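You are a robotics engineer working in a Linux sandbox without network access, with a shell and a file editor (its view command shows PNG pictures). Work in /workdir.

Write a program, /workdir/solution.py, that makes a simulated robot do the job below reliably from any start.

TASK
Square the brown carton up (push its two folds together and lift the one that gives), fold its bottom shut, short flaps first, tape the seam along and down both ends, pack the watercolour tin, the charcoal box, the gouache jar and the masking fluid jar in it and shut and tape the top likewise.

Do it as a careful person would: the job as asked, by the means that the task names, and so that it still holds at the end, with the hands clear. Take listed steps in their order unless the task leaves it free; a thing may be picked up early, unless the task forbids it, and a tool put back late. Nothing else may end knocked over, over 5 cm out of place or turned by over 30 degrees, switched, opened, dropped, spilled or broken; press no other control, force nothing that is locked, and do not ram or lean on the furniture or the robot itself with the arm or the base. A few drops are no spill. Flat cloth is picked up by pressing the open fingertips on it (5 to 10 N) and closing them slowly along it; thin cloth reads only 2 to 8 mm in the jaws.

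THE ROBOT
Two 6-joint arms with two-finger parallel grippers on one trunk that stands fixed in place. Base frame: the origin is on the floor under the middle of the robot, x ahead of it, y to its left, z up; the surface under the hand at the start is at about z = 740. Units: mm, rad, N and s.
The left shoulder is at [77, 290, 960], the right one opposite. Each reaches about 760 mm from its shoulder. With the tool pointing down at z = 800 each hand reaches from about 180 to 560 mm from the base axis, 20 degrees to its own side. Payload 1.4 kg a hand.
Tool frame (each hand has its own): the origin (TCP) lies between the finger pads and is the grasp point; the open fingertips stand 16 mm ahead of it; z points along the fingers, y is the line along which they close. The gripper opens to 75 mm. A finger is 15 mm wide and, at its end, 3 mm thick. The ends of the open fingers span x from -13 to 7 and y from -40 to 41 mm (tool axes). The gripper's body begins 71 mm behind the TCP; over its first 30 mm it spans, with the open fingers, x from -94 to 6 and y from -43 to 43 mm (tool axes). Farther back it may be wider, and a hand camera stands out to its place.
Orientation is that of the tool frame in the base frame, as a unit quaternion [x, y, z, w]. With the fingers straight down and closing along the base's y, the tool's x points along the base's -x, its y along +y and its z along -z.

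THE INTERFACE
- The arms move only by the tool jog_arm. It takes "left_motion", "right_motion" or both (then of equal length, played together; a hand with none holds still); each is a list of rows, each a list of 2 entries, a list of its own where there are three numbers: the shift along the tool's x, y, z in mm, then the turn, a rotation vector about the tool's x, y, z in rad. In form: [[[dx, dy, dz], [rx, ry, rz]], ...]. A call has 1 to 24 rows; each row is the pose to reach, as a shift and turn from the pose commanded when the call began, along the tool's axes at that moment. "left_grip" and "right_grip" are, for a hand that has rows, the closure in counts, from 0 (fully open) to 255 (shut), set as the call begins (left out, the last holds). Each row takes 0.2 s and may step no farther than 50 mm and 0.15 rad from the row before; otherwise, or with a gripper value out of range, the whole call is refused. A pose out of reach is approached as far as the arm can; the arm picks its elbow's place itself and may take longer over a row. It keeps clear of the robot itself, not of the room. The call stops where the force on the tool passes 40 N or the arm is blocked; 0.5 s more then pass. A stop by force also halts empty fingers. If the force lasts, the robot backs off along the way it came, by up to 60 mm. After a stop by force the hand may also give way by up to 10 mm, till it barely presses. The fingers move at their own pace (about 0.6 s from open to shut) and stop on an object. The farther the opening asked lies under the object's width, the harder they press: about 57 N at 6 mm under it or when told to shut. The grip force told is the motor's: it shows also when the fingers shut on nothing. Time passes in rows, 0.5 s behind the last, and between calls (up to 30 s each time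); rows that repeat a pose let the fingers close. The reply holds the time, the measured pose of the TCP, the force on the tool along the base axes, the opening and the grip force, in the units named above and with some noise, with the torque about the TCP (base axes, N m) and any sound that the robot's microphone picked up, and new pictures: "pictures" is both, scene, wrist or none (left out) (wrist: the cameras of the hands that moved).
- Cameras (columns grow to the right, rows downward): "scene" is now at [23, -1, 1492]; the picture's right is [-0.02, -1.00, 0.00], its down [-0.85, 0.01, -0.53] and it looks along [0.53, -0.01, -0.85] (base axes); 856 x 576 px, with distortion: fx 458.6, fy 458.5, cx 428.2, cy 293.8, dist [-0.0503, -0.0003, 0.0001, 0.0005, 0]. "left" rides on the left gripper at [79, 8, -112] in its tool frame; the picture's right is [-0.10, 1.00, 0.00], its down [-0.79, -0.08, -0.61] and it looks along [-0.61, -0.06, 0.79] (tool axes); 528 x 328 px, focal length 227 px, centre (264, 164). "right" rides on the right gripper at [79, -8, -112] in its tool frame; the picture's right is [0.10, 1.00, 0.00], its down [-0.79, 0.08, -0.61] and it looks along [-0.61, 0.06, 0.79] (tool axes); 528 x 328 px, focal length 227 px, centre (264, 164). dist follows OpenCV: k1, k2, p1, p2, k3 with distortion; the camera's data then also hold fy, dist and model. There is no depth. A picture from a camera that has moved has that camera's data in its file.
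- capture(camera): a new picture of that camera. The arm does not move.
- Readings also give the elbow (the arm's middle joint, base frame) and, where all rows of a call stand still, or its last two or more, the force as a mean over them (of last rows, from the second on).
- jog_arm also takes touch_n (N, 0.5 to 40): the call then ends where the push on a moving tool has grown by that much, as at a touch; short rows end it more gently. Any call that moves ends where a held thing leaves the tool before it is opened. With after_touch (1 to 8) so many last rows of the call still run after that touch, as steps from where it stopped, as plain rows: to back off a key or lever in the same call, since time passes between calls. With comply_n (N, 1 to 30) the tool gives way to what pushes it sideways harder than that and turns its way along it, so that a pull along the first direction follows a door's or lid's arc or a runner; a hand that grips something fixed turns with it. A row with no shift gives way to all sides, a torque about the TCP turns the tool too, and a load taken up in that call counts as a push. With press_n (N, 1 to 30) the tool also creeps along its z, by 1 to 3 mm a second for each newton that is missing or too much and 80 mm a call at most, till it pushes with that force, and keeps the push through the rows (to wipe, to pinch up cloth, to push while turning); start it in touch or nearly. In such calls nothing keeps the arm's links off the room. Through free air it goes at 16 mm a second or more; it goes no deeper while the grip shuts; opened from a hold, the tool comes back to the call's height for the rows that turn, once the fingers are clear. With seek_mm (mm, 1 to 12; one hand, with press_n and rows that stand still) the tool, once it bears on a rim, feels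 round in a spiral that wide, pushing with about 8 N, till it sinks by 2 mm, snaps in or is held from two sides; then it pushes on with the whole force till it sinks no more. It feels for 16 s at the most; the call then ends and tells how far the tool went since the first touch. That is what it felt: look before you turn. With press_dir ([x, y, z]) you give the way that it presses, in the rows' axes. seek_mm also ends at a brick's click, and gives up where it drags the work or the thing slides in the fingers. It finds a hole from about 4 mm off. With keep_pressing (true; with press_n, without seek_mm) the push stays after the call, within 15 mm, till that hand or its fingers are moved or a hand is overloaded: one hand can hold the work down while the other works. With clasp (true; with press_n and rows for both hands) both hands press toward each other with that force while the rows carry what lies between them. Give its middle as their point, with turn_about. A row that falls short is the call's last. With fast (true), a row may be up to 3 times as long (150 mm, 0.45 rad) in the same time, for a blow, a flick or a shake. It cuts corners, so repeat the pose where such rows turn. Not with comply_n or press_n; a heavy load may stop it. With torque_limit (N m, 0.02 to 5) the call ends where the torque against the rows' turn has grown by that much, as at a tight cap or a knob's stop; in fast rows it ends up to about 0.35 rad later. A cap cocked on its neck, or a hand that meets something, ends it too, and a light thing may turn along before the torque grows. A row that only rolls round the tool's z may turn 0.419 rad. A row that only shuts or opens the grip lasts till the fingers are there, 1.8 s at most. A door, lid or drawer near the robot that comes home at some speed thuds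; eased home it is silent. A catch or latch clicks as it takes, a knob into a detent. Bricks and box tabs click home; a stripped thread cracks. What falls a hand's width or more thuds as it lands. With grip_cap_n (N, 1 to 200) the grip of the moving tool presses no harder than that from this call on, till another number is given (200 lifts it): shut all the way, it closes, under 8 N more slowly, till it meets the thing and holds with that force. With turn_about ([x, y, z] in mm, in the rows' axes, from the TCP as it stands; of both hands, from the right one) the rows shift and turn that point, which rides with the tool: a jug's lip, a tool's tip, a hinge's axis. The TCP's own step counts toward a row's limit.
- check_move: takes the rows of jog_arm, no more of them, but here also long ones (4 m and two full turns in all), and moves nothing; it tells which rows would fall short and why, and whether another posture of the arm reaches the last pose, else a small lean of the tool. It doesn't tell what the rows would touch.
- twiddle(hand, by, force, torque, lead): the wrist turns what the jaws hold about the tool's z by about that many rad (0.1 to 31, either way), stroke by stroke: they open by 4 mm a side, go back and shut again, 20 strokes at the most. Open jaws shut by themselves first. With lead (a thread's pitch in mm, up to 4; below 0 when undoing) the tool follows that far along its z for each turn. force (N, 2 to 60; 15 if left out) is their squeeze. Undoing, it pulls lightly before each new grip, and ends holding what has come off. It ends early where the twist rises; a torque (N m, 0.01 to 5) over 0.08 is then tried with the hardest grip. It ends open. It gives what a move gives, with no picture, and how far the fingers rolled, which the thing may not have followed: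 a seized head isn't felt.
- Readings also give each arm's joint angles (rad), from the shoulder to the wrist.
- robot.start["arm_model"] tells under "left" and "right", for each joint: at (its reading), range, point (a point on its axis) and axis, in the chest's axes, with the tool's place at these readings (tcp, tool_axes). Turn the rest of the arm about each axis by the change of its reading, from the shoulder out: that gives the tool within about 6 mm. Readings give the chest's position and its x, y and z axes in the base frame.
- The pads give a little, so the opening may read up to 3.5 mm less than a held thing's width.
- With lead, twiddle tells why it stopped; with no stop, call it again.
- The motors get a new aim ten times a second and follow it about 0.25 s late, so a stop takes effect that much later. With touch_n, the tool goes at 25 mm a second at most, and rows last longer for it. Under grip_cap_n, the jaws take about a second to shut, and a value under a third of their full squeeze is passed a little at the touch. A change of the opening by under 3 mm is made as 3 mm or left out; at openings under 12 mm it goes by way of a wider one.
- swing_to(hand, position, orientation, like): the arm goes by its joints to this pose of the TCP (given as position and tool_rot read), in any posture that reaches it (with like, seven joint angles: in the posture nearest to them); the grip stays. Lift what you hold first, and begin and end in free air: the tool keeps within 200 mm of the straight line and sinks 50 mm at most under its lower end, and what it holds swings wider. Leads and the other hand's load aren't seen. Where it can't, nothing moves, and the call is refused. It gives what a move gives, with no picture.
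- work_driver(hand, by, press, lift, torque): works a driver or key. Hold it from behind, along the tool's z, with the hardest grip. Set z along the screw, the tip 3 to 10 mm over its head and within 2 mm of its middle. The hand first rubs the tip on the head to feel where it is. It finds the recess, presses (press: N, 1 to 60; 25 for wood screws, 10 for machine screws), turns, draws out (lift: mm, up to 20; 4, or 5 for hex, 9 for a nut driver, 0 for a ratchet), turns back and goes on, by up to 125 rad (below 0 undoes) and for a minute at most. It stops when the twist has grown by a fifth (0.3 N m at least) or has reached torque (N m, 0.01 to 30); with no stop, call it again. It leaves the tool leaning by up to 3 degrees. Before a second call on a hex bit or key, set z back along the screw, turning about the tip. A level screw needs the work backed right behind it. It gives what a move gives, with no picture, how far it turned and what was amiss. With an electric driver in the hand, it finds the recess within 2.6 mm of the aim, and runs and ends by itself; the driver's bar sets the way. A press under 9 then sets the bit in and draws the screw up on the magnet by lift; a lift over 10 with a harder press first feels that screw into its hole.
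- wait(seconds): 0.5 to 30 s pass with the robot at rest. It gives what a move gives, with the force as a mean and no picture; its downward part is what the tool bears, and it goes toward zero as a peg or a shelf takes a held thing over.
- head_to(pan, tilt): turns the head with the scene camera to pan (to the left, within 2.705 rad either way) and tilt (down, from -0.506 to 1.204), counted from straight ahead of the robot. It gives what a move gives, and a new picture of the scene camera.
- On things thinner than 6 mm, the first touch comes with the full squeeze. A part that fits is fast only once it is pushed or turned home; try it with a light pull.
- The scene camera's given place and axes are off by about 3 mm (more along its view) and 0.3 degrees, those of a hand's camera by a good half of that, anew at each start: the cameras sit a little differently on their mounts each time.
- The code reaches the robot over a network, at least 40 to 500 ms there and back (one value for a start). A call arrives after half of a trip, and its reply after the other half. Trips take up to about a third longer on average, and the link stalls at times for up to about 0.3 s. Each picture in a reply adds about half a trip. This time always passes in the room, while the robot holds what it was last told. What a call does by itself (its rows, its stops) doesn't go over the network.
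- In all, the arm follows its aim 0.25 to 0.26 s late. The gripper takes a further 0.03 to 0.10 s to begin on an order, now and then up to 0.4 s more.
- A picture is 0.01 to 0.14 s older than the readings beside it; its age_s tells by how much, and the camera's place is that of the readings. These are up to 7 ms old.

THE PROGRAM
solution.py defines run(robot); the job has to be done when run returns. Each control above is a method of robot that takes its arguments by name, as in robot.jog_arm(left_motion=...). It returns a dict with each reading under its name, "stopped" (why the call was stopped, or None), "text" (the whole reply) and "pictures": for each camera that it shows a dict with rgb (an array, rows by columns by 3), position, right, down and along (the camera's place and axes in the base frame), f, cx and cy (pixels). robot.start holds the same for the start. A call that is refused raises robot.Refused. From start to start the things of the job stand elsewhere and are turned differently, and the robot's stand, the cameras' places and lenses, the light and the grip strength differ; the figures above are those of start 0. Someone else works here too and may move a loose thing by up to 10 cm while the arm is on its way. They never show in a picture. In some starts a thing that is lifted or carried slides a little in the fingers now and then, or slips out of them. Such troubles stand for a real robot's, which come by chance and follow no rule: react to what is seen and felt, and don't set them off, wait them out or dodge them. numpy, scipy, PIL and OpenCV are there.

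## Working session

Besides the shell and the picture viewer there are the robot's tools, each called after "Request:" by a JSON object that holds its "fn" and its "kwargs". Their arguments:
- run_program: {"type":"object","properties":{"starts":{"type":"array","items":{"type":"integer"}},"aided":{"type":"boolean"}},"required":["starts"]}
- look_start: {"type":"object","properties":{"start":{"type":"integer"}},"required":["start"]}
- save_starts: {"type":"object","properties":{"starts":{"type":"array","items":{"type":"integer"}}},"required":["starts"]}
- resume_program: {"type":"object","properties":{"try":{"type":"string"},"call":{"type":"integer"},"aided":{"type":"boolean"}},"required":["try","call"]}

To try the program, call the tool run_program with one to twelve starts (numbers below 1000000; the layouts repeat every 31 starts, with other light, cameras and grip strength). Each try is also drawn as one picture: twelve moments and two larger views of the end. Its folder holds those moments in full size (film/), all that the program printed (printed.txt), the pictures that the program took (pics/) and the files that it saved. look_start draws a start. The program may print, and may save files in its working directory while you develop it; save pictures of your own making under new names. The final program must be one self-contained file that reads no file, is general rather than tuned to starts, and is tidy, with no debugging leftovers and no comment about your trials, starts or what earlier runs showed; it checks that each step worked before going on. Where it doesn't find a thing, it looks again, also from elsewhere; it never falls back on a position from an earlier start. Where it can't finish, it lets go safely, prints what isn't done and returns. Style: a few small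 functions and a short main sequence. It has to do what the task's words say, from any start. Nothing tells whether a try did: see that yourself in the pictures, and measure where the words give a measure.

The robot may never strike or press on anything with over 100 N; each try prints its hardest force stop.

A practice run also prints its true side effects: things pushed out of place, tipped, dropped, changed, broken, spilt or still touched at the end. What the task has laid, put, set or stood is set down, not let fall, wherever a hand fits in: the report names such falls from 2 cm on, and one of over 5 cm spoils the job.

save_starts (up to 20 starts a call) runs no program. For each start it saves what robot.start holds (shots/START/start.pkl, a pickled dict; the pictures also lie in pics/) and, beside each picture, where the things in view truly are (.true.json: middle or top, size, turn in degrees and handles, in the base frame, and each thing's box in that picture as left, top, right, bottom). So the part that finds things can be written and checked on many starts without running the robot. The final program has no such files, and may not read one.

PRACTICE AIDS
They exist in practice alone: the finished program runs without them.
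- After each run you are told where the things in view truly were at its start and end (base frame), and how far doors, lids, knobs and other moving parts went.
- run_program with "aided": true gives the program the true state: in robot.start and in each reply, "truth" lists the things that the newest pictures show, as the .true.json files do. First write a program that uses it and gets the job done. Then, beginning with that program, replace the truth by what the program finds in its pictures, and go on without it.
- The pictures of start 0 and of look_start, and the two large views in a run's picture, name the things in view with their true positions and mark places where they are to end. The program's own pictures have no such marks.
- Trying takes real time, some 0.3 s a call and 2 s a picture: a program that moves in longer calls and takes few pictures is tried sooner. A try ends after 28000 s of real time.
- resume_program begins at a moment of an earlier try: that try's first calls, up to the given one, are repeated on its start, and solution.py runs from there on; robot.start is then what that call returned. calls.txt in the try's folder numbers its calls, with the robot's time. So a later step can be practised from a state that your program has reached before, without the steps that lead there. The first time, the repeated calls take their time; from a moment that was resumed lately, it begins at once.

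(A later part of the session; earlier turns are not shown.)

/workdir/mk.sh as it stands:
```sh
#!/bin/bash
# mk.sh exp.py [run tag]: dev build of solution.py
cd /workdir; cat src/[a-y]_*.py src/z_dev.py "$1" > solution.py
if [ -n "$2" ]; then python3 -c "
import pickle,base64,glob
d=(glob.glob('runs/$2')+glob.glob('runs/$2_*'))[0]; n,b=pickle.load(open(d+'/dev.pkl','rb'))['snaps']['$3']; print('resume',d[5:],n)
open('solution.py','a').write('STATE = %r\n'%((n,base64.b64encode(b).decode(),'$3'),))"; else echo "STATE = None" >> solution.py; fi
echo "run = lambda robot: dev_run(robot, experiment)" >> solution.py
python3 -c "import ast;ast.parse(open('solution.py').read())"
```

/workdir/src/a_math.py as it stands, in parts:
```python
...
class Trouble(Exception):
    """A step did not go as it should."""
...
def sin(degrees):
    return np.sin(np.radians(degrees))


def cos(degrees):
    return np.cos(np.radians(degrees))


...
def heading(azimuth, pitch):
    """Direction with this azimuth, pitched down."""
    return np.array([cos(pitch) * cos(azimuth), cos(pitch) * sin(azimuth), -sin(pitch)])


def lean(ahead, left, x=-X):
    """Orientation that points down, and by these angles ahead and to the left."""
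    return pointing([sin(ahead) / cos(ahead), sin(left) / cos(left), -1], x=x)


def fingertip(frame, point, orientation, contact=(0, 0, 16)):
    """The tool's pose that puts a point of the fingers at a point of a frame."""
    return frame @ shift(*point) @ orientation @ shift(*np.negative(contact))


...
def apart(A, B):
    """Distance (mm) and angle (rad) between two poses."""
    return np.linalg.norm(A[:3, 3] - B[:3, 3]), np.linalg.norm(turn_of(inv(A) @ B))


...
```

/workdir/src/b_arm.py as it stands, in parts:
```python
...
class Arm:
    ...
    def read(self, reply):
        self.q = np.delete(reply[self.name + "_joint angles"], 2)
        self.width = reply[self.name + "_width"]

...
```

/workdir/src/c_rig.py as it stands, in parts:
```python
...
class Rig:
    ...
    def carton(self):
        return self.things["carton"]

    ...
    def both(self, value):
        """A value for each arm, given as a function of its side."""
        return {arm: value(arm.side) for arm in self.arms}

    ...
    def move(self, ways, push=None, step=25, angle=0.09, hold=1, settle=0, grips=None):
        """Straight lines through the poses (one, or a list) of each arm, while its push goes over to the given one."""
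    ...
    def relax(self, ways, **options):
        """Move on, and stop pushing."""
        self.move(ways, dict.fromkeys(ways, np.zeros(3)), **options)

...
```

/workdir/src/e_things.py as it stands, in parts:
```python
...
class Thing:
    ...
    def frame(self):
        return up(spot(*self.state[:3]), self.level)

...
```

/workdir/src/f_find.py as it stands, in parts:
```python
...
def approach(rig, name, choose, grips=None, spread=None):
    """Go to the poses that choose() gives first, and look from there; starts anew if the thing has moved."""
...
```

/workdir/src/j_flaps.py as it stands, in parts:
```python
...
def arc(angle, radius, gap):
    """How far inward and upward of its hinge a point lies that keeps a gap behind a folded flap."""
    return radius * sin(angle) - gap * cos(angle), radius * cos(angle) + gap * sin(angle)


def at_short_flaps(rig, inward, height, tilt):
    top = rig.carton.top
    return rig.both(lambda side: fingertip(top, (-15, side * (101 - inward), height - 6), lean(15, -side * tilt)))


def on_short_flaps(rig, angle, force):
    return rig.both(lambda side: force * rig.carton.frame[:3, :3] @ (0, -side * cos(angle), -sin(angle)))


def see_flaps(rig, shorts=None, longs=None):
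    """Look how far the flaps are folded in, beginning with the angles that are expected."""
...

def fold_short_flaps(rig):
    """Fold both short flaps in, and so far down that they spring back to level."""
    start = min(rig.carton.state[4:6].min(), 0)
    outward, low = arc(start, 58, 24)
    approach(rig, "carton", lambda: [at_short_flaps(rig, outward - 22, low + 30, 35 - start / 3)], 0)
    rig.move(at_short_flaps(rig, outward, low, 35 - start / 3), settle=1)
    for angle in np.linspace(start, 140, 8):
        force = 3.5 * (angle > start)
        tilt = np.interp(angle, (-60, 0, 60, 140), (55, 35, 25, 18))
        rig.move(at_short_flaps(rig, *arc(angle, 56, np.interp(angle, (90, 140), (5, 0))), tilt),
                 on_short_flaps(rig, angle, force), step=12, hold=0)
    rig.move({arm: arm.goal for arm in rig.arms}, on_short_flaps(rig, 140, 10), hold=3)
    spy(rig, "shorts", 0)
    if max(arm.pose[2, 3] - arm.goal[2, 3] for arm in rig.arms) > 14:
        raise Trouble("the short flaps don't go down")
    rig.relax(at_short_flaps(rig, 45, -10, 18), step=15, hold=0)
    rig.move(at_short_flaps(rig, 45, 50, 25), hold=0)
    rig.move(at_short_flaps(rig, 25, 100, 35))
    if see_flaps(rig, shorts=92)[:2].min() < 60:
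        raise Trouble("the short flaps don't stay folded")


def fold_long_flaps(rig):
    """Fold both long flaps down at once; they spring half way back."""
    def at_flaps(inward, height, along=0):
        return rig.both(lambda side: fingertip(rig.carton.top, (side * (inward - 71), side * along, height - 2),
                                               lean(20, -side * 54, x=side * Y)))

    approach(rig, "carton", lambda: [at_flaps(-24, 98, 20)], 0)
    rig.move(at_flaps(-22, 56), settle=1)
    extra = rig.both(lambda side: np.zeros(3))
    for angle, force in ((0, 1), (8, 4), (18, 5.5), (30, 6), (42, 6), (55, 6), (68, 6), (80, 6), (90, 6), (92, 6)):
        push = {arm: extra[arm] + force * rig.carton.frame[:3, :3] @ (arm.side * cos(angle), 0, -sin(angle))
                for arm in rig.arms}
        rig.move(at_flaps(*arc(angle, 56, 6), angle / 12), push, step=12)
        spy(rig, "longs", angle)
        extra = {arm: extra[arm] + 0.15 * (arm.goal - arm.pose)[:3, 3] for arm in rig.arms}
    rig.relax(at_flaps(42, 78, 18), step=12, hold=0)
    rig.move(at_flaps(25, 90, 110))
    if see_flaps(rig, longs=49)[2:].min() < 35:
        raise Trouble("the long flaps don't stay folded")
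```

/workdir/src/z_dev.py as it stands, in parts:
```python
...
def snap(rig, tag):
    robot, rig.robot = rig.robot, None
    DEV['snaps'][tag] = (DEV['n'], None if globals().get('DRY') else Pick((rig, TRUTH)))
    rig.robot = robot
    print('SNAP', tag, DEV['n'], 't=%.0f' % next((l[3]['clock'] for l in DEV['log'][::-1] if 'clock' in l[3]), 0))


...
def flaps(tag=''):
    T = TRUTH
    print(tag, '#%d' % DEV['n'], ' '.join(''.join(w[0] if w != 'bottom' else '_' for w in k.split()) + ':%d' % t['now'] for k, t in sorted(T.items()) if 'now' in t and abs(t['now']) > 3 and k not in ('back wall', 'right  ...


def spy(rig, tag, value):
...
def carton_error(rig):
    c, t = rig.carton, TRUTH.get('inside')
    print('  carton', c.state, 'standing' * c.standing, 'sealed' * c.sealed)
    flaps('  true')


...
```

```bash
cd /workdir; python3 - <<'E'
import re
p='src/j_flaps.py'; s=open(p).read()
a=s.index('def at_short_flaps'); b=s.index('def on_short_flaps')
s=s[:a]+'''def at_short_flaps(rig, inward, height, tilt, roll=0):
    """Both hands at the short flaps. A roll of 90 turns the fingers' straight backs to the end walls."""
    return rig.both(lambda side: fingertip(rig.carton.top, (roll / 4 - 12, side * (101 - inward), height - 6),
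                                           lean(15 - roll / 18, -side * tilt, x=heading(180 - side * roll, 0)), (-3, 0, 16)))


'''+s[b:]
a=s.index('def fold_short_flaps'); b=s.index('def fold_long_flaps')
s=s[:a]+'''def fold_short_flaps(rig):
    """Fold both short flaps in, and so far down that they spring back to level."""
    def at_angle(angle, gap=0):
        tilt = np.interp(angle, (-60, 0, 100, 120, 140, 165), (55, 36, 36, 32, 26, 16))
        roll = np.interp(angle, (10, 90), (0, 90))
        gap += 2 + 3 * cos(roll) + 10 * sin(roll) * abs(cos(angle + tilt))
        return *arc(angle, 56, gap), tilt, roll

    start = min(rig.carton.state[4:6].min(), 0)
    outward, low, tilt, _ = at_angle(start, 19)
    approach(rig, "carton", lambda: [at_short_flaps(rig, outward - 22, low + 30, tilt)], 0)
    rig.move(at_short_flaps(rig, outward, low, tilt), settle=1)
    for angle in *np.linspace(start, 120, 7), 140, 155, 165:
        rig.move(at_short_flaps(rig, *at_angle(angle)), on_short_flaps(rig, angle, 3.5 * (angle > start)),
                 step=12, angle=0.14, hold=2 * (angle == 165))
    spy(rig, "shorts", 0)
    if max(apart(arm.pose, arm.goal)[0] for arm in rig.arms) > 16:
        raise Trouble("the short flaps don't go down")
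    for angle, force in ((140, 2), (115, 1), (92, 0)):
        rig.move(at_short_flaps(rig, *at_angle(angle)), on_short_flaps(rig, angle, force), step=7, hold=0)
    rig.move(at_short_flaps(rig, 35, 90, 40, 90))
    spy(rig, "shorts", 1)
    rig.carton.state[4:6] = 90


'''+s[b:]
a=s.index('def fold_long_flaps')
s=s[:a]+'''def fold_long_flaps(rig):
    """Fold both long flaps down at once; they spring half way back."""
    def at_flaps(inward, height, along=0):
        return rig.both(lambda side: fingertip(rig.carton.top, (side * (inward - 71), side * along, height - 2),
                                               lean(20, -side * 54, x=side * Y)))

    approach(rig, "carton", lambda: [at_flaps(-24, 98, 20)], 0)
    rig.move(at_flaps(-22, 56, -9), settle=1)
    extra = rig.both(lambda side: np.zeros(3))
    for angle, force in ((0, 1), (8, 3.5), (18, 4.5), (30, 5), (42, 5), (55, 5), (68, 5), (80, 5), (90, 5.5), (92, 6)):
        push = {arm: extra[arm] + force * rig.carton.frame[:3, :3] @ (arm.side * cos(angle), 0, -sin(angle))
                for arm in rig.arms}
        rig.move(at_flaps(*arc(angle, 56, 6), np.interp(angle, (0, 50, 90), (-9, 0, 7))), push, step=12)
        spy(rig, "longs", angle)
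        extra = {arm: extra[arm] + 0.15 * (arm.goal - arm.pose)[:3, 3] for arm in rig.arms}
    rig.relax(at_flaps(42, 78, 18), step=12, hold=0)
    rig.move(at_flaps(25, 90, 110))
    if see_flaps(rig, longs=49)[2:].min() < 35:
        raise Trouble("the long flaps don't stay folded")
'''
open(p,'w').write(s)
E
cat > x/f2.py <<'E'
def experiment(rig):
    fold_short_flaps(rig); carton_error(rig)
    snap(rig, '4')
    fold_long_flaps(rig); carton_error(rig)
E
cd x; python3 dry2.py 1 5; cd ..; ./mk.sh x/f2.py 069_start1 4
```

```text
1 t=906 cpu 25 18 carry l trunk (-23, [286, 11, 834]); 18 lay_tape r trunk (0, [205, 79, 931])
5 t=910 cpu 27 18 carry l trunk (-23, [286, -44, 834]); 18 lay_tape r trunk (0, [205, 23, 931])
resume 069_start1 125
```

Request:
{"fn": "resume_program", "kwargs": {"try": "069_start1", "call": 125, "aided": true}}

```text
start 1: the program ran to its end; ended at 289 s after 56 calls; force stops 0; side effects: none; picture: runs/073_start1/film.png
truly, at the start (base frame, mm): brown carton middle [402.0, -53.0, 742.0], turned -97.0 degrees; watercolour tin middle [436.0, 133.0, 751.0], turned 90.0 degrees; brown carton inside top [358.0, -48.0, 813.0], turned -97.0 degrees; charcoal box middle [624.0, 222.0, 753.0], turned 26.0 degrees; gouache jar middle [421.0, 218.0, 761.0], turned 131.0 degrees; masking fluid jar middle [577.0, 105.0, 761.0], turned -72.0 degrees; brown carton back bottom flap middle [300.0, -182.0, 751.0], turned to 0.0 degrees (shut 90.0, open 0.0); brown carton front bottom flap middle [317.0, -43.0, 742.0], turned to 0.0 degrees (shut 90.0, open 0.0); brown carton left bottom flap middle [324.0, -14.0, 748.0], turned to 0.0 degrees (shut 90.0, open 0.0); brown carton back wall middle [386.0, -192.0, 751.0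], turned to 178.0 degrees (shut 90.0, open 0.0); brown carton left wall middle [406.0, -23.0, 748.0], turned to 2.0 degrees (shut 90.0, open 0.0); brown carton left top flap middle [488.0, -33.0, 748.0], turned to 0.0 degrees (shut 90.0, open 0.0); brown carton back top flap middle [472.0, -202.0, 751.0], turned to 0.0 degrees (shut 90.0, open 0.0); brown carton front top flap middle [488.0, -63.0, 742.0], turned to 0.0 degrees (shut 90.0, open 0.0)
truly, at the end (base frame, mm): brown carton middle [346.0, -73.0, 861.0], turned -96.0 degrees; frame side middle [372.0, -704.0, 827.0], turned -90.0 degrees; frame side middle [372.0, -771.0, 827.0], turned 90.0 degrees; wooden holder middle [372.0, -737.0, 753.0], turned -90.0 degrees; glazing sheet middle [525.0, -730.0, 808.0], turned -90.0 degrees; red tape gun middle [504.0, -489.0, 769.0], turned 9.0 degrees; small picture middle [585.0, -730.0, 808.0], turned -90.0 degrees; slotted stand middle [557.0, -730.0, 754.0], turned -90.0 degrees
truly, parts that move: brown carton back bottom flap turns from 90 (shut) to 0 (open) degrees: 0 at the start, -1.4 to 90.4 on the way, 51.2 at the end; brown carton front bottom flap turns from 90 (shut) to 0 (open) degrees: 0 at the start, 0 to 90.4 on the way, 50.2 at the end; brown carton left bottom flap turns from 90 (shut) to 0 (open) degrees: 0 at the start, 0 to 163.7 on the way, 94 at the end; brown carton back wall turns from 90 (shut) to 0 (open) degrees: 178 at the start, 91 to 178 on the way, 92.8 at the end; brown carton left wall turns from 90 (shut) to 0 (open) degrees: 2 at the start, 2 to 89 on the way, 87.2 at the end; brown carton left top flap turns from 90 (shut) to 0 (open) degrees: 0 at the start, 0 to 1.2 on the way, 1.2 at the end; brown carton back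 top flap turns from 90 (shut) to 0 (open) degrees: 0 at the start, 0 to 1.8 on the way, 1 at the end; brown carton front top flap turns from 90 (shut) to 0 (open) degrees: 0 at the start, -0.8 to 1.7 on the way, 0.7 at the end
  true #179 b_f:51 f_f:50 l_f:94 lw:87 r_f:92 [418.0, -80.0, 906.0] -96.0 tilt 90 cpu 3
```

```bash
cd /workdir; d=$(ls -d runs/* | tail -1); echo $d; cut -c1-190 $d/log.txt
```

```text
runs/073_start1
  shorts 0 #142 l_f:163 lw:88 r_f:163 [411.0, -77.0, 906.0] -91.0 tilt 90
  shorts 0 #142 | l p 418,8,871 off -1,3,0 deg 1,0,0 F -1,-1,1 w 0 | r p 411,-162,869 off -4,-3,-3 deg 0,1,0 F -2,3,1 w 0
  shorts 1 #147 l_f:94 lw:87 r_f:92 [411.0, -77.0, 906.0] -90.0 tilt 90
  shorts 1 #147 | l p 420,1,1008 off 0,0,0 deg 0,-1,0 F -1,1,0 w 0 | r p 417,-158,1010 off 1,-1,2 deg 0,-1,0 F -1,1,-1 w 0
  carton [409.1 -77.5  -1.4  89.5  90.   90.    0.    0. ] standing 
  true #147 l_f:94 lw:87 r_f:92 [411.0, -77.0, 906.0] -90.0 tilt 90
SNAP 4 147 t=246
  longs 0 #156 l_f:94 lw:87 r_f:92 [406.0, -77.0, 906.0] -90.0 tilt 90
  longs 0 #156 | l p 333,-73,976 off -1,-1,-1 deg 0,0,0 F -3,2,0 w 0 | r p 488,-83,977 off 1,0,0 deg 0,0,0 F 3,0,1 w 0
  longs 8 #158 b_f:10 f_f:7 l_f:94 lw:87 r_f:92 [409.0, -75.0, 906.0] -92.0 tilt 90
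  longs 8 #158 | l p 342,-69,977 off 0,1,-1 deg 0,0,0 F -6,2,0 w 0 | r p 479,-82,978 off -1,1,0 deg 0,0,0 F 5,0,2 w 0
  longs 18 #160 b_f:17 f_f:11 l_f:94 lw:88 r_f:92 [412.0, -77.0, 906.0] -93.0 tilt 90
  longs 18 #160 | l p 348,-68,975 off -3,0,-1 deg 0,0,0 F -8,3,1 w 0 | r p 471,-84,978 off 1,1,1 deg 0,-1,0 F 7,-1,2 w 0
  longs 30 #162 b_f:33 f_f:14 l_f:94 lw:88 r_f:92 [420.0, -80.0, 906.0] -96.0 tilt 90
  longs 30 #162 | l p 359,-69,975 off -4,-2,2 deg -1,1,0 F -8,2,3 w 0 | r p 459,-88,969 off 0,0,-4 deg -1,0,0 F 7,0,3 w 0
  longs 42 #164 b_f:36 f_f:27 l_f:94 lw:87 r_f:92 [420.0, -80.0, 906.0] -96.0 tilt 90
  longs 42 #164 | l p 369,-69,970 off -4,-4,3 deg -1,0,-1 F -8,0,4 w 0 | r p 456,-90,967 off 7,-1,1 deg -1,-2,-1 F 8,1,2 w 0
  longs 55 #166 b_f:46 f_f:52 l_f:94 lw:87 r_f:92 [419.0, -80.0, 906.0] -96.0 tilt 90
  longs 55 #166 | l p 386,-62,960 off 3,1,1 deg 0,0,0 F -5,2,5 w 0 | r p 445,-90,961 off 6,1,3 deg 0,-2,0 F 7,0,4 w 0
  longs 68 #168 b_f:70 f_f:73 l_f:94 lw:87 r_f:92 [417.0, -79.0, 906.0] -96.0 tilt 90
  longs 68 #168 | l p 397,-54,943 off 8,6,-5 deg 1,-1,1 F -2,0,6 w 0 | r p 430,-92,945 off -2,1,-3 deg -1,0,0 F 5,1,3 w 0
  longs 80 #170 b_f:89 f_f:82 l_f:94 lw:87 r_f:92 [418.0, -79.0, 906.0] -96.0 tilt 90
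  longs 80 #170 | l p 395,-57,935 off 1,1,-1 deg 0,0,0 F 0,0,5 w 0 | r p 416,-98,927 off -11,-3,-10 deg -1,3,0 F 2,0,3 w 0
  longs 90 #172 b_f:90 f_f:90 l_f:94 lw:87 r_f:92 [418.0, -80.0, 906.0] -96.0 tilt 90
  longs 90 #172 | l p 395,-59,927 off -1,-2,0 deg 0,0,0 F -1,0,7 w 0 | r p 425,-96,925 off -1,1,-3 deg -1,0,0 F -1,0,5 w 0
  longs 92 #174 b_f:90 f_f:90 l_f:94 lw:87 r_f:92 [418.0, -80.0, 906.0] -96.0 tilt 90
  longs 92 #174 | l p 395,-59,927 off -1,-2,2 deg 0,0,-1 F -1,0,9 w 0 | r p 427,-97,925 off 2,0,0 deg -1,0,0 F 0,0,5 w 0
  carton [418.3 -81.3  -5.8  87.6  90.   90.   50.2  55.3] standing 
  true #179 b_f:51 f_f:50 l_f:94 lw:87 r_f:92 [418.0, -80.0, 906.0] -96.0 tilt 90
```

```bash
cd /workdir; for s in 5 12 0 19; do echo == $s; grep -E "roll|heard|gun 0" runs/071_start$s/log.txt | cut -c1-110 | sed 's/  roll //' | tr '\n' ';' ; echo; done; grep -l "left the tool" runs/06[4-9]*/log.txt runs/07*/log.txt; ls runs | grep start22
```

```text
== 5
  gun 0 #227 b_f:47 f_f:41 l_f:86 lw:89 r_f:87 [414.0, -125.0, 906.0] -32.0 tilt 90;  gun 0 #227 | l p 222,588,1003 off 1,2,-3 deg 0,0,0 F 1,2,0 w 75 | r p 415,-563,800 off 1,-1,-3 deg 0,0,0 F 0;#243 -114,-45,10 -> 1,-120,-47 ;#244 -114,-45,10 -> 2,-115,-47 ['rip'];#245 -114,-16,10 -> 1,-116,-23 ['rip'];#246 -114,-8,10 -> 1,-118,-13 ;#247 -114,-4,10 -> 1,-119,-8 ;#248 -114,0,10 -> 0,-118,-7 ;#249 -114,4,10 -> 0,-119,-4 ;#250 -114,8,10 -> 0,-119,-2 ;#251 -114,12,10 -> 1,-118,5 ;#252 -114,16,10 -> 1,-111,12 ;#253 -114,20,10 -> -2,-105,16 ;#254 -104,13,5 -> 1,-99,17 ;#255 -101,12,5 -> -1,-98,14 ['rip'];#256 -15,12,-10 -> 0,-11,14 ['rip', 'rip', 'rip'];#262 50,12,-30 -> 2,53,14 ['rip', 'rip', 'rip', 'rip'];#263 90,12,-56 -> 2,88,12 ['rip', 'rip'];#264 94,12,-56 -> 2,91,13 ;#265 98,12,-56 -> 1,95,13 ;#266 102,12,-56 -> 1,100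,13 ;#267 106,12,-56 -> 3,114,3 ;#268 106,-1,-56 -> -1,114,-14 ;#269 114,-5,-56 -> -5,116,-18 ;#270 114,-5,-56 -> -6,113,-16 ;#271 114,-48,-56 -> -7,113,-57 ['rip'];#272 114,-8,-56 -> -4,112,-13 ;#273 135,-20,-56 -> -4,135,-28 ;  heard ['snap'];
== 12
  gun 0 #200 b_f:49 f_f:38 l_f:86 lw:89 r_f:87 [413.0, -128.0, 906.0] -33.0 tilt 90;  gun 0 #200 | l p 279,-38,944 off 1,1,0 deg 1,0,-1 F -1,2,0 w 12 | r p 388,-598,800 off 0,-3,-3 deg 0,0,0 F 0;#216 -114,-45,10 -> -1,-116,-46 ;#217 -114,-45,10 -> -1,-113,-47 ['rip'];#218 -114,-16,10 -> -1,-114,-20 ['rip'];#219 -114,-8,10 -> 0,-116,-7 ;#220 -114,-4,10 -> 0,-116,-5 ;#221 -114,0,10 -> 0,-116,-5 ;#222 -114,4,10 -> -1,-115,0 ;#223 -114,8,10 -> -1,-114,4 ;#224 -114,12,10 -> -1,-107,9 ;#225 -104,13,5 -> 0,-101,14 ;#226 -101,12,5 -> -1,-100,12 ['rip'];#227 -15,12,-10 -> -1,-9,11 ['rip', 'rip', 'rip'];#233 50,12,-30 -> -2,54,11 ['rip', 'rip', 'rip', 'rip'];#234 90,12,-56 -> -1,88,10 ['rip', 'rip'];#235 94,12,-56 -> -1,91,11 ;#236 98,12,-56 -> -1,94,11 ;#237 102,12,-56 -> 2,104,9 ;#238 106,12,-56 -> 3,116,-4 ;#239 106,-1,-56 -> 0,116,-13 ;#240 114,-5,-56 -> -3,116,-14 ;#241 114,-5,-56 -> -5,113,-12 ;#242 114,-48,-56 -> -7,113,-55 ['rip'];#243 114,-8,-56 -> -5,113,-14 ;#244 135,-20,-56 -> -2,135,-29 ;  heard ['snap'];
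== 0
  gun 0 #254 b_f:27 f_f:47 l_f:88 lw:87 r_f:88 [403.0, -107.0, 906.0] -31.0 tilt 90;  gun 0 #254 | l p 209,592,1011 off -5,-4,-1 deg 0,0,0 F 1,0,0 w 75 | r p 412,-559,800 off 0,2,-3 deg 0,0,0 F ;#271 -114,-45,10 -> -2,-119,-48 ;#272 -114,-45,10 -> -1,-115,-46 ['rip'];#273 -114,-16,10 -> -3,-112,-21 ['rip'];#274 -114,-8,10 -> -3,-118,-14 ;#275 -114,-4,10 -> -3,-118,-12 ;#276 -114,0,10 -> -3,-118,-9 ;#277 -114,4,10 -> -2,-117,-1 ;#278 -114,8,10 -> -3,-114,3 ;#279 -114,12,10 -> -4,-110,9 ;#280 -114,16,10 -> -6,-95,12 ;#281 -104,13,5 -> -2,-97,11 ;#282 -101,12,5 -> -3,-97,10 ['rip'];#283 -15,12,-10 -> -3,-10,11 ['rip', 'rip', 'rip'];#289 50,12,-30 -> -1,54,12 ['rip', 'rip', 'rip', 'rip'];#290 90,12,-56 -> 0,89,11 ['rip', 'rip'];#291 94,12,-56 -> -1,92,12 ;#292 98,12,-56 -> -1,96,12 ;#293 102,12,-56 -> 0,102,12 ;#294 106,12,-56 -> 1,116,-2 ;#295 106,-1,-56 -> -1,115,-13 ;#296 114,-5,-56 -> -4,115,-15 ;#297 114,-5,-56 -> -6,111,-14 ;#298 114,-48,-56 -> -7,112,-57 ;#299 114,-8,-56 -> -6,111,-15 ;#300 135,-20,-56 -> -3,135,-29 ;  heard ['snap'];
== 19
  gun 0 #215 b_f:22 f_f:21 l_f:83 lw:89 r_f:84 [399.0, -57.0, 906.0] -32.0 tilt 90;  gun 0 #215 | l p 214,592,1005 off 1,1,-3 deg 0,0,0 F 0,-2,0 w 75 | r p 409,-505,801 off 2,0,-2 deg 0,0,0 F 0;#231 -114,-45,10 -> -1,-119,-47 ;#232 -114,-45,10 -> 0,-115,-47 ;#233 -114,-16,10 -> -1,-116,-21 ;#234 -114,-8,10 -> 0,-118,-12 ;#235 -114,-4,10 -> 0,-118,-10 ;#236 -114,0,10 -> -1,-118,-6 ;#237 -114,4,10 -> 0,-119,-2 ;#238 -114,8,10 -> -1,-118,3 ;#239 -114,12,10 -> -1,-118,4 ;#240 -114,16,10 -> -1,-113,11 ;#241 -114,20,10 -> -3,-101,15 ;#242 -104,13,5 -> -1,-101,15 ;#243 -101,12,5 -> -1,-100,14 ;#244 -15,12,-10 -> -33,13,-25 ;#250 50,12,-30 -> -33,19,-11 ;#251 90,12,-56 -> -26,56,16 ;#252 94,12,-56 -> -25,59,19 ;#253 98,12,-56 -> -24,63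,21 ;#254 102,12,-56 -> -24,64,22 ;#255 106,12,-56 -> -4,91,24 ;#256 110,12,-56 -> -1,94,24 ;#257 114,12,-56 -> 1,99,25 ;#258 118,12,-56 -> 1,129,1 ;#259 118,-1,-56 -> -3,124,-12 ;#260 114,-5,-56 -> -9,107,-14 ;#261 114,-5,-56 -> -13,96,-8 ;#262 114,-48,-56 -> -13,96,-50 ;#263 114,-8,-56 -> -13,95,-10 ;#264 135,-20,-56 -> -5,136,-31 ;  heard [];
064_start22
```

```bash
cd /workdir; for d in runs/057* runs/058* runs/059* runs/060* runs/061*; do echo == $d; grep -c rip $d/printed.txt; cut -c1-150 $d/printed.txt | tail -22; done 2>/dev/null | head -130
```

```text
== runs/057_start1
1
46 0.8 -0.3 [ 4. 58. 13.] rip | 83 0.7 -0.4 [ 1. 84. 12.] rip, rip | 94 0.8 -0.3 [-1. 92. 13.] None | 102 -0.0 -0.1 [ -3. 116.  -9.] None | 155 -0.6 0
-35 192 roller [ 14. 110. -57.] th -36 F [-4.1, 2.2, -3.7] FL [0.9, 2.3, 13.9]     b_f:90 f_f:90 l_f:90 lw:89 r_f:90 [[416.0, -75.0, 906.0], -33.0] 90
away 194 roller [  -6. -201.   73.] th 1 F [0.3, 0.0, -3.4] FL [0.7, 1.4, 14.3]     b_f:90 f_f:90 l_f:90 lw:89 r_f:90 [[416.0, -75.0, 906.0], -33.0] 9
     b_f:90 f_f:90 l_f:90 lw:89 r_f:90 [[416.0, -73.0, 906.0], -32.0] 90 []
== runs/058_start1
4
(50, 12) [-1. 53. 13.] [ 2. -1.  2.] rip, rip
(75, 12) [ 2. 75. 13.] [-1. -1.  1.] rip
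(90, 12) [-1. 89. 12.] [-1. -1.  1.] rip
(94, 12) [-1. 93. 13.] [-2. -1. -2.] None
(98, 12) [-0. 97. 13.] [-2. -0. -1.] None
(102, 12) [  1. 112.  -1.] [-1. -1. -4.] None
(102, -1) [ -0. 110. -14.] [ 0.  1. -4.] None
(112, -3) [ -4. 113. -14.] [-2. -1. -5.] None
(112, -3) [ -6. 109. -14.] [-1.  0. -4.] None
(112, -10) [ -6. 109. -19.] [ 1.  3. -3.] None
(112, -20) [ -7. 109. -27.] [-0.  4. -2.] rip
(112, -30) [ -7. 108. -36.] [ 1.  3. -2.] None
(112, -45) [ -7. 109. -52.] [ 0.  4. -2.] None
(112, -60) [ -7. 109. -66.] [-1.  2. -1.] None
(112, -75) [ -7. 109. -82.] [ 0.  3. -2.] None
(135, -75) [ -1. 135. -81.] [-1. -1. -4.] None
== runs/059_start1
5
(112, -77, -50) [ -5. 109. -79.] [ 2.  4. -5.] None
(112, -77, -45) [ -4. 108. -78.] [ 0.  3. -5.] None
(112, -77, -40) [  2. 112. -72.] [-1.  6. -3.] None
(112, -77, -35) [  8. 117. -68.] [-0.  5. -2.] None
(112, -77, -30) [ 14. 120. -61.] [-1.  7. -2.] None
(112, -77, -25) [ 19. 122. -55.] [-2.  6. -1.] None
(112, -77, -20) [ 26. 120. -47.] [-1.  6. -2.] None
(112, -77, -15) [ 31. 119. -40.] [0. 5. 0.] None
(112, -77, -10) [ 38. 117. -35.] [-2.  7.  2.] None
(112, -77, -5) [ 40. 118. -32.] [-2.  7.  3.] None
(135, -75, -45) [ -7. 136. -87.] [-2. -3. -4.] None
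(-50, 12, 0) [ -4. -42.  10.] [-0. -2.  2.] rip
(-75, 12, 0) [ -3. -60.  10.] [-1.  2. -2.] None
(-95, 12, 0) [ -2. -83.  10.] [-1.  2. -2.] rip
(-100, 25, 0) [ -6. -98.  14.] [ 3. -3. -3.] None
(-98, 12, 0) [ -5. -94.  10.] [ 1. -3.  2.] rip
(-75, 12, 0) [ -2. -76.  10.] [ 1. -2.  2.] rip
(-50, 12, 0) [ -3. -51.  11.] [ 1. -2.  2.] rip
== runs/060_start1
0
(112, -62, -50) [ -2. 109. -65.] [ -2. 105. -34.] [ 0.  2. -6.] None
(112, -62, -45) [ -1. 109. -66.] [ -1. 103. -35.] [ 0.  2. -6.] None
(112, -62, -42) [ -2. 109. -66.] [ -2. 101. -36.] [-0.  3. -6.] None
(112, -62, -39) [  1. 109. -61.] [  1. 100. -31.] [ 0.  3. -4.] None
(112, -62, -36) [  5. 111. -58.] [  4. 100. -29.] [ 0.  5. -4.] None
(112, -62, -33) [  7. 113. -56.] [  6. 101. -28.] [-1.  4. -4.] None
(112, -62, -30) [ 10. 115. -52.] [ 10. 101. -25.] [ 0.  3. -4.] None
(112, -62, -27) [ 14. 116. -50.] [ 13. 100. -23.] [-1.  4. -2.] None
(112, -62, -24) [ 15. 118. -48.] [ 14. 100. -22.] [-1.  5. -2.] None
(112, -62, -20) [ 19. 116. -42.] [ 17.  97. -18.] [-1.  5. -1.] None
(135, -60, -45) [ -4. 135. -71.] [ -3. 129. -41.] [-2. -1. -5.] None
(140, 50, -25) [ -3. 140.  40.] [ -3. 124.  67.] [-1. -0. -6.] None
(0, 80, 0) [-4.  2. 67.] [ -4. -25.  84.] [-1.  2. -6.] snap
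(-100, 80, 0) [ -2. -97.  70.] [  -2. -123.   86.] [-1.  4. -6.] None
== runs/061_start1
0
(122, -22, -56) [ -1. 122. -32.] [  0. 122.  -0.] [-2. -2. -4.] None
(122, -66, -45) [ -2. 123. -72.] [ -1. 116. -42.] [ 2.  1. -4.] None
(112, -64, -42) [ -8. 111. -74.] [ -7. 103. -44.] [ 1.  5. -3.] None
(112, -64, -39) [ -5. 116. -73.] [ -4. 106. -44.] [ 0.  3. -3.] None
(112, -64, -36) [ -1. 119. -72.] [ -0. 108. -43.] [-0.  6. -3.] None
(112, -64, -33) [  2. 122. -69.] [  2. 109. -40.] [-1.  5. -3.] None
(112, -64, -30) [  4. 124. -67.] [  4. 109. -39.] [-1.  6. -2.] None
(135, -60, -45) [ -4. 135. -72.] [ -3. 128. -42.] [-2. -2. -4.] None
(140, 20, -35) [ -2. 140.  13.] [ -1. 128.  41.] [-0.  1. -6.] None
(140, 50, -25) [ -5. 139.  41.] [ -4. 123.  68.] [-0.  1. -5.] None
(120, 60, -25) [ -5. 121.  50.] [ -4. 105.  76.] [-0.  1. -6.] None
(90, 70, -15) [-4. 91. 55.] [-3. 70. 78.] [-2. -0. -6.] None
(60, 80, -10) [-4. 62. 66.] [-3. 39. 87.] [-2.  0. -6.] snap
(30, 80, 0) [-3. 31. 67.] [-3.  5. 84.] [-2.  1. -5.] None
(0, 80, 0) [-2.  2. 69.] [ -2. -24.  85.] [-2.  2. -7.] None
(-100, 80, 0) [ -2. -98.  70.] [  -2. -124.   86.] [-2.  4. -6.] None
```

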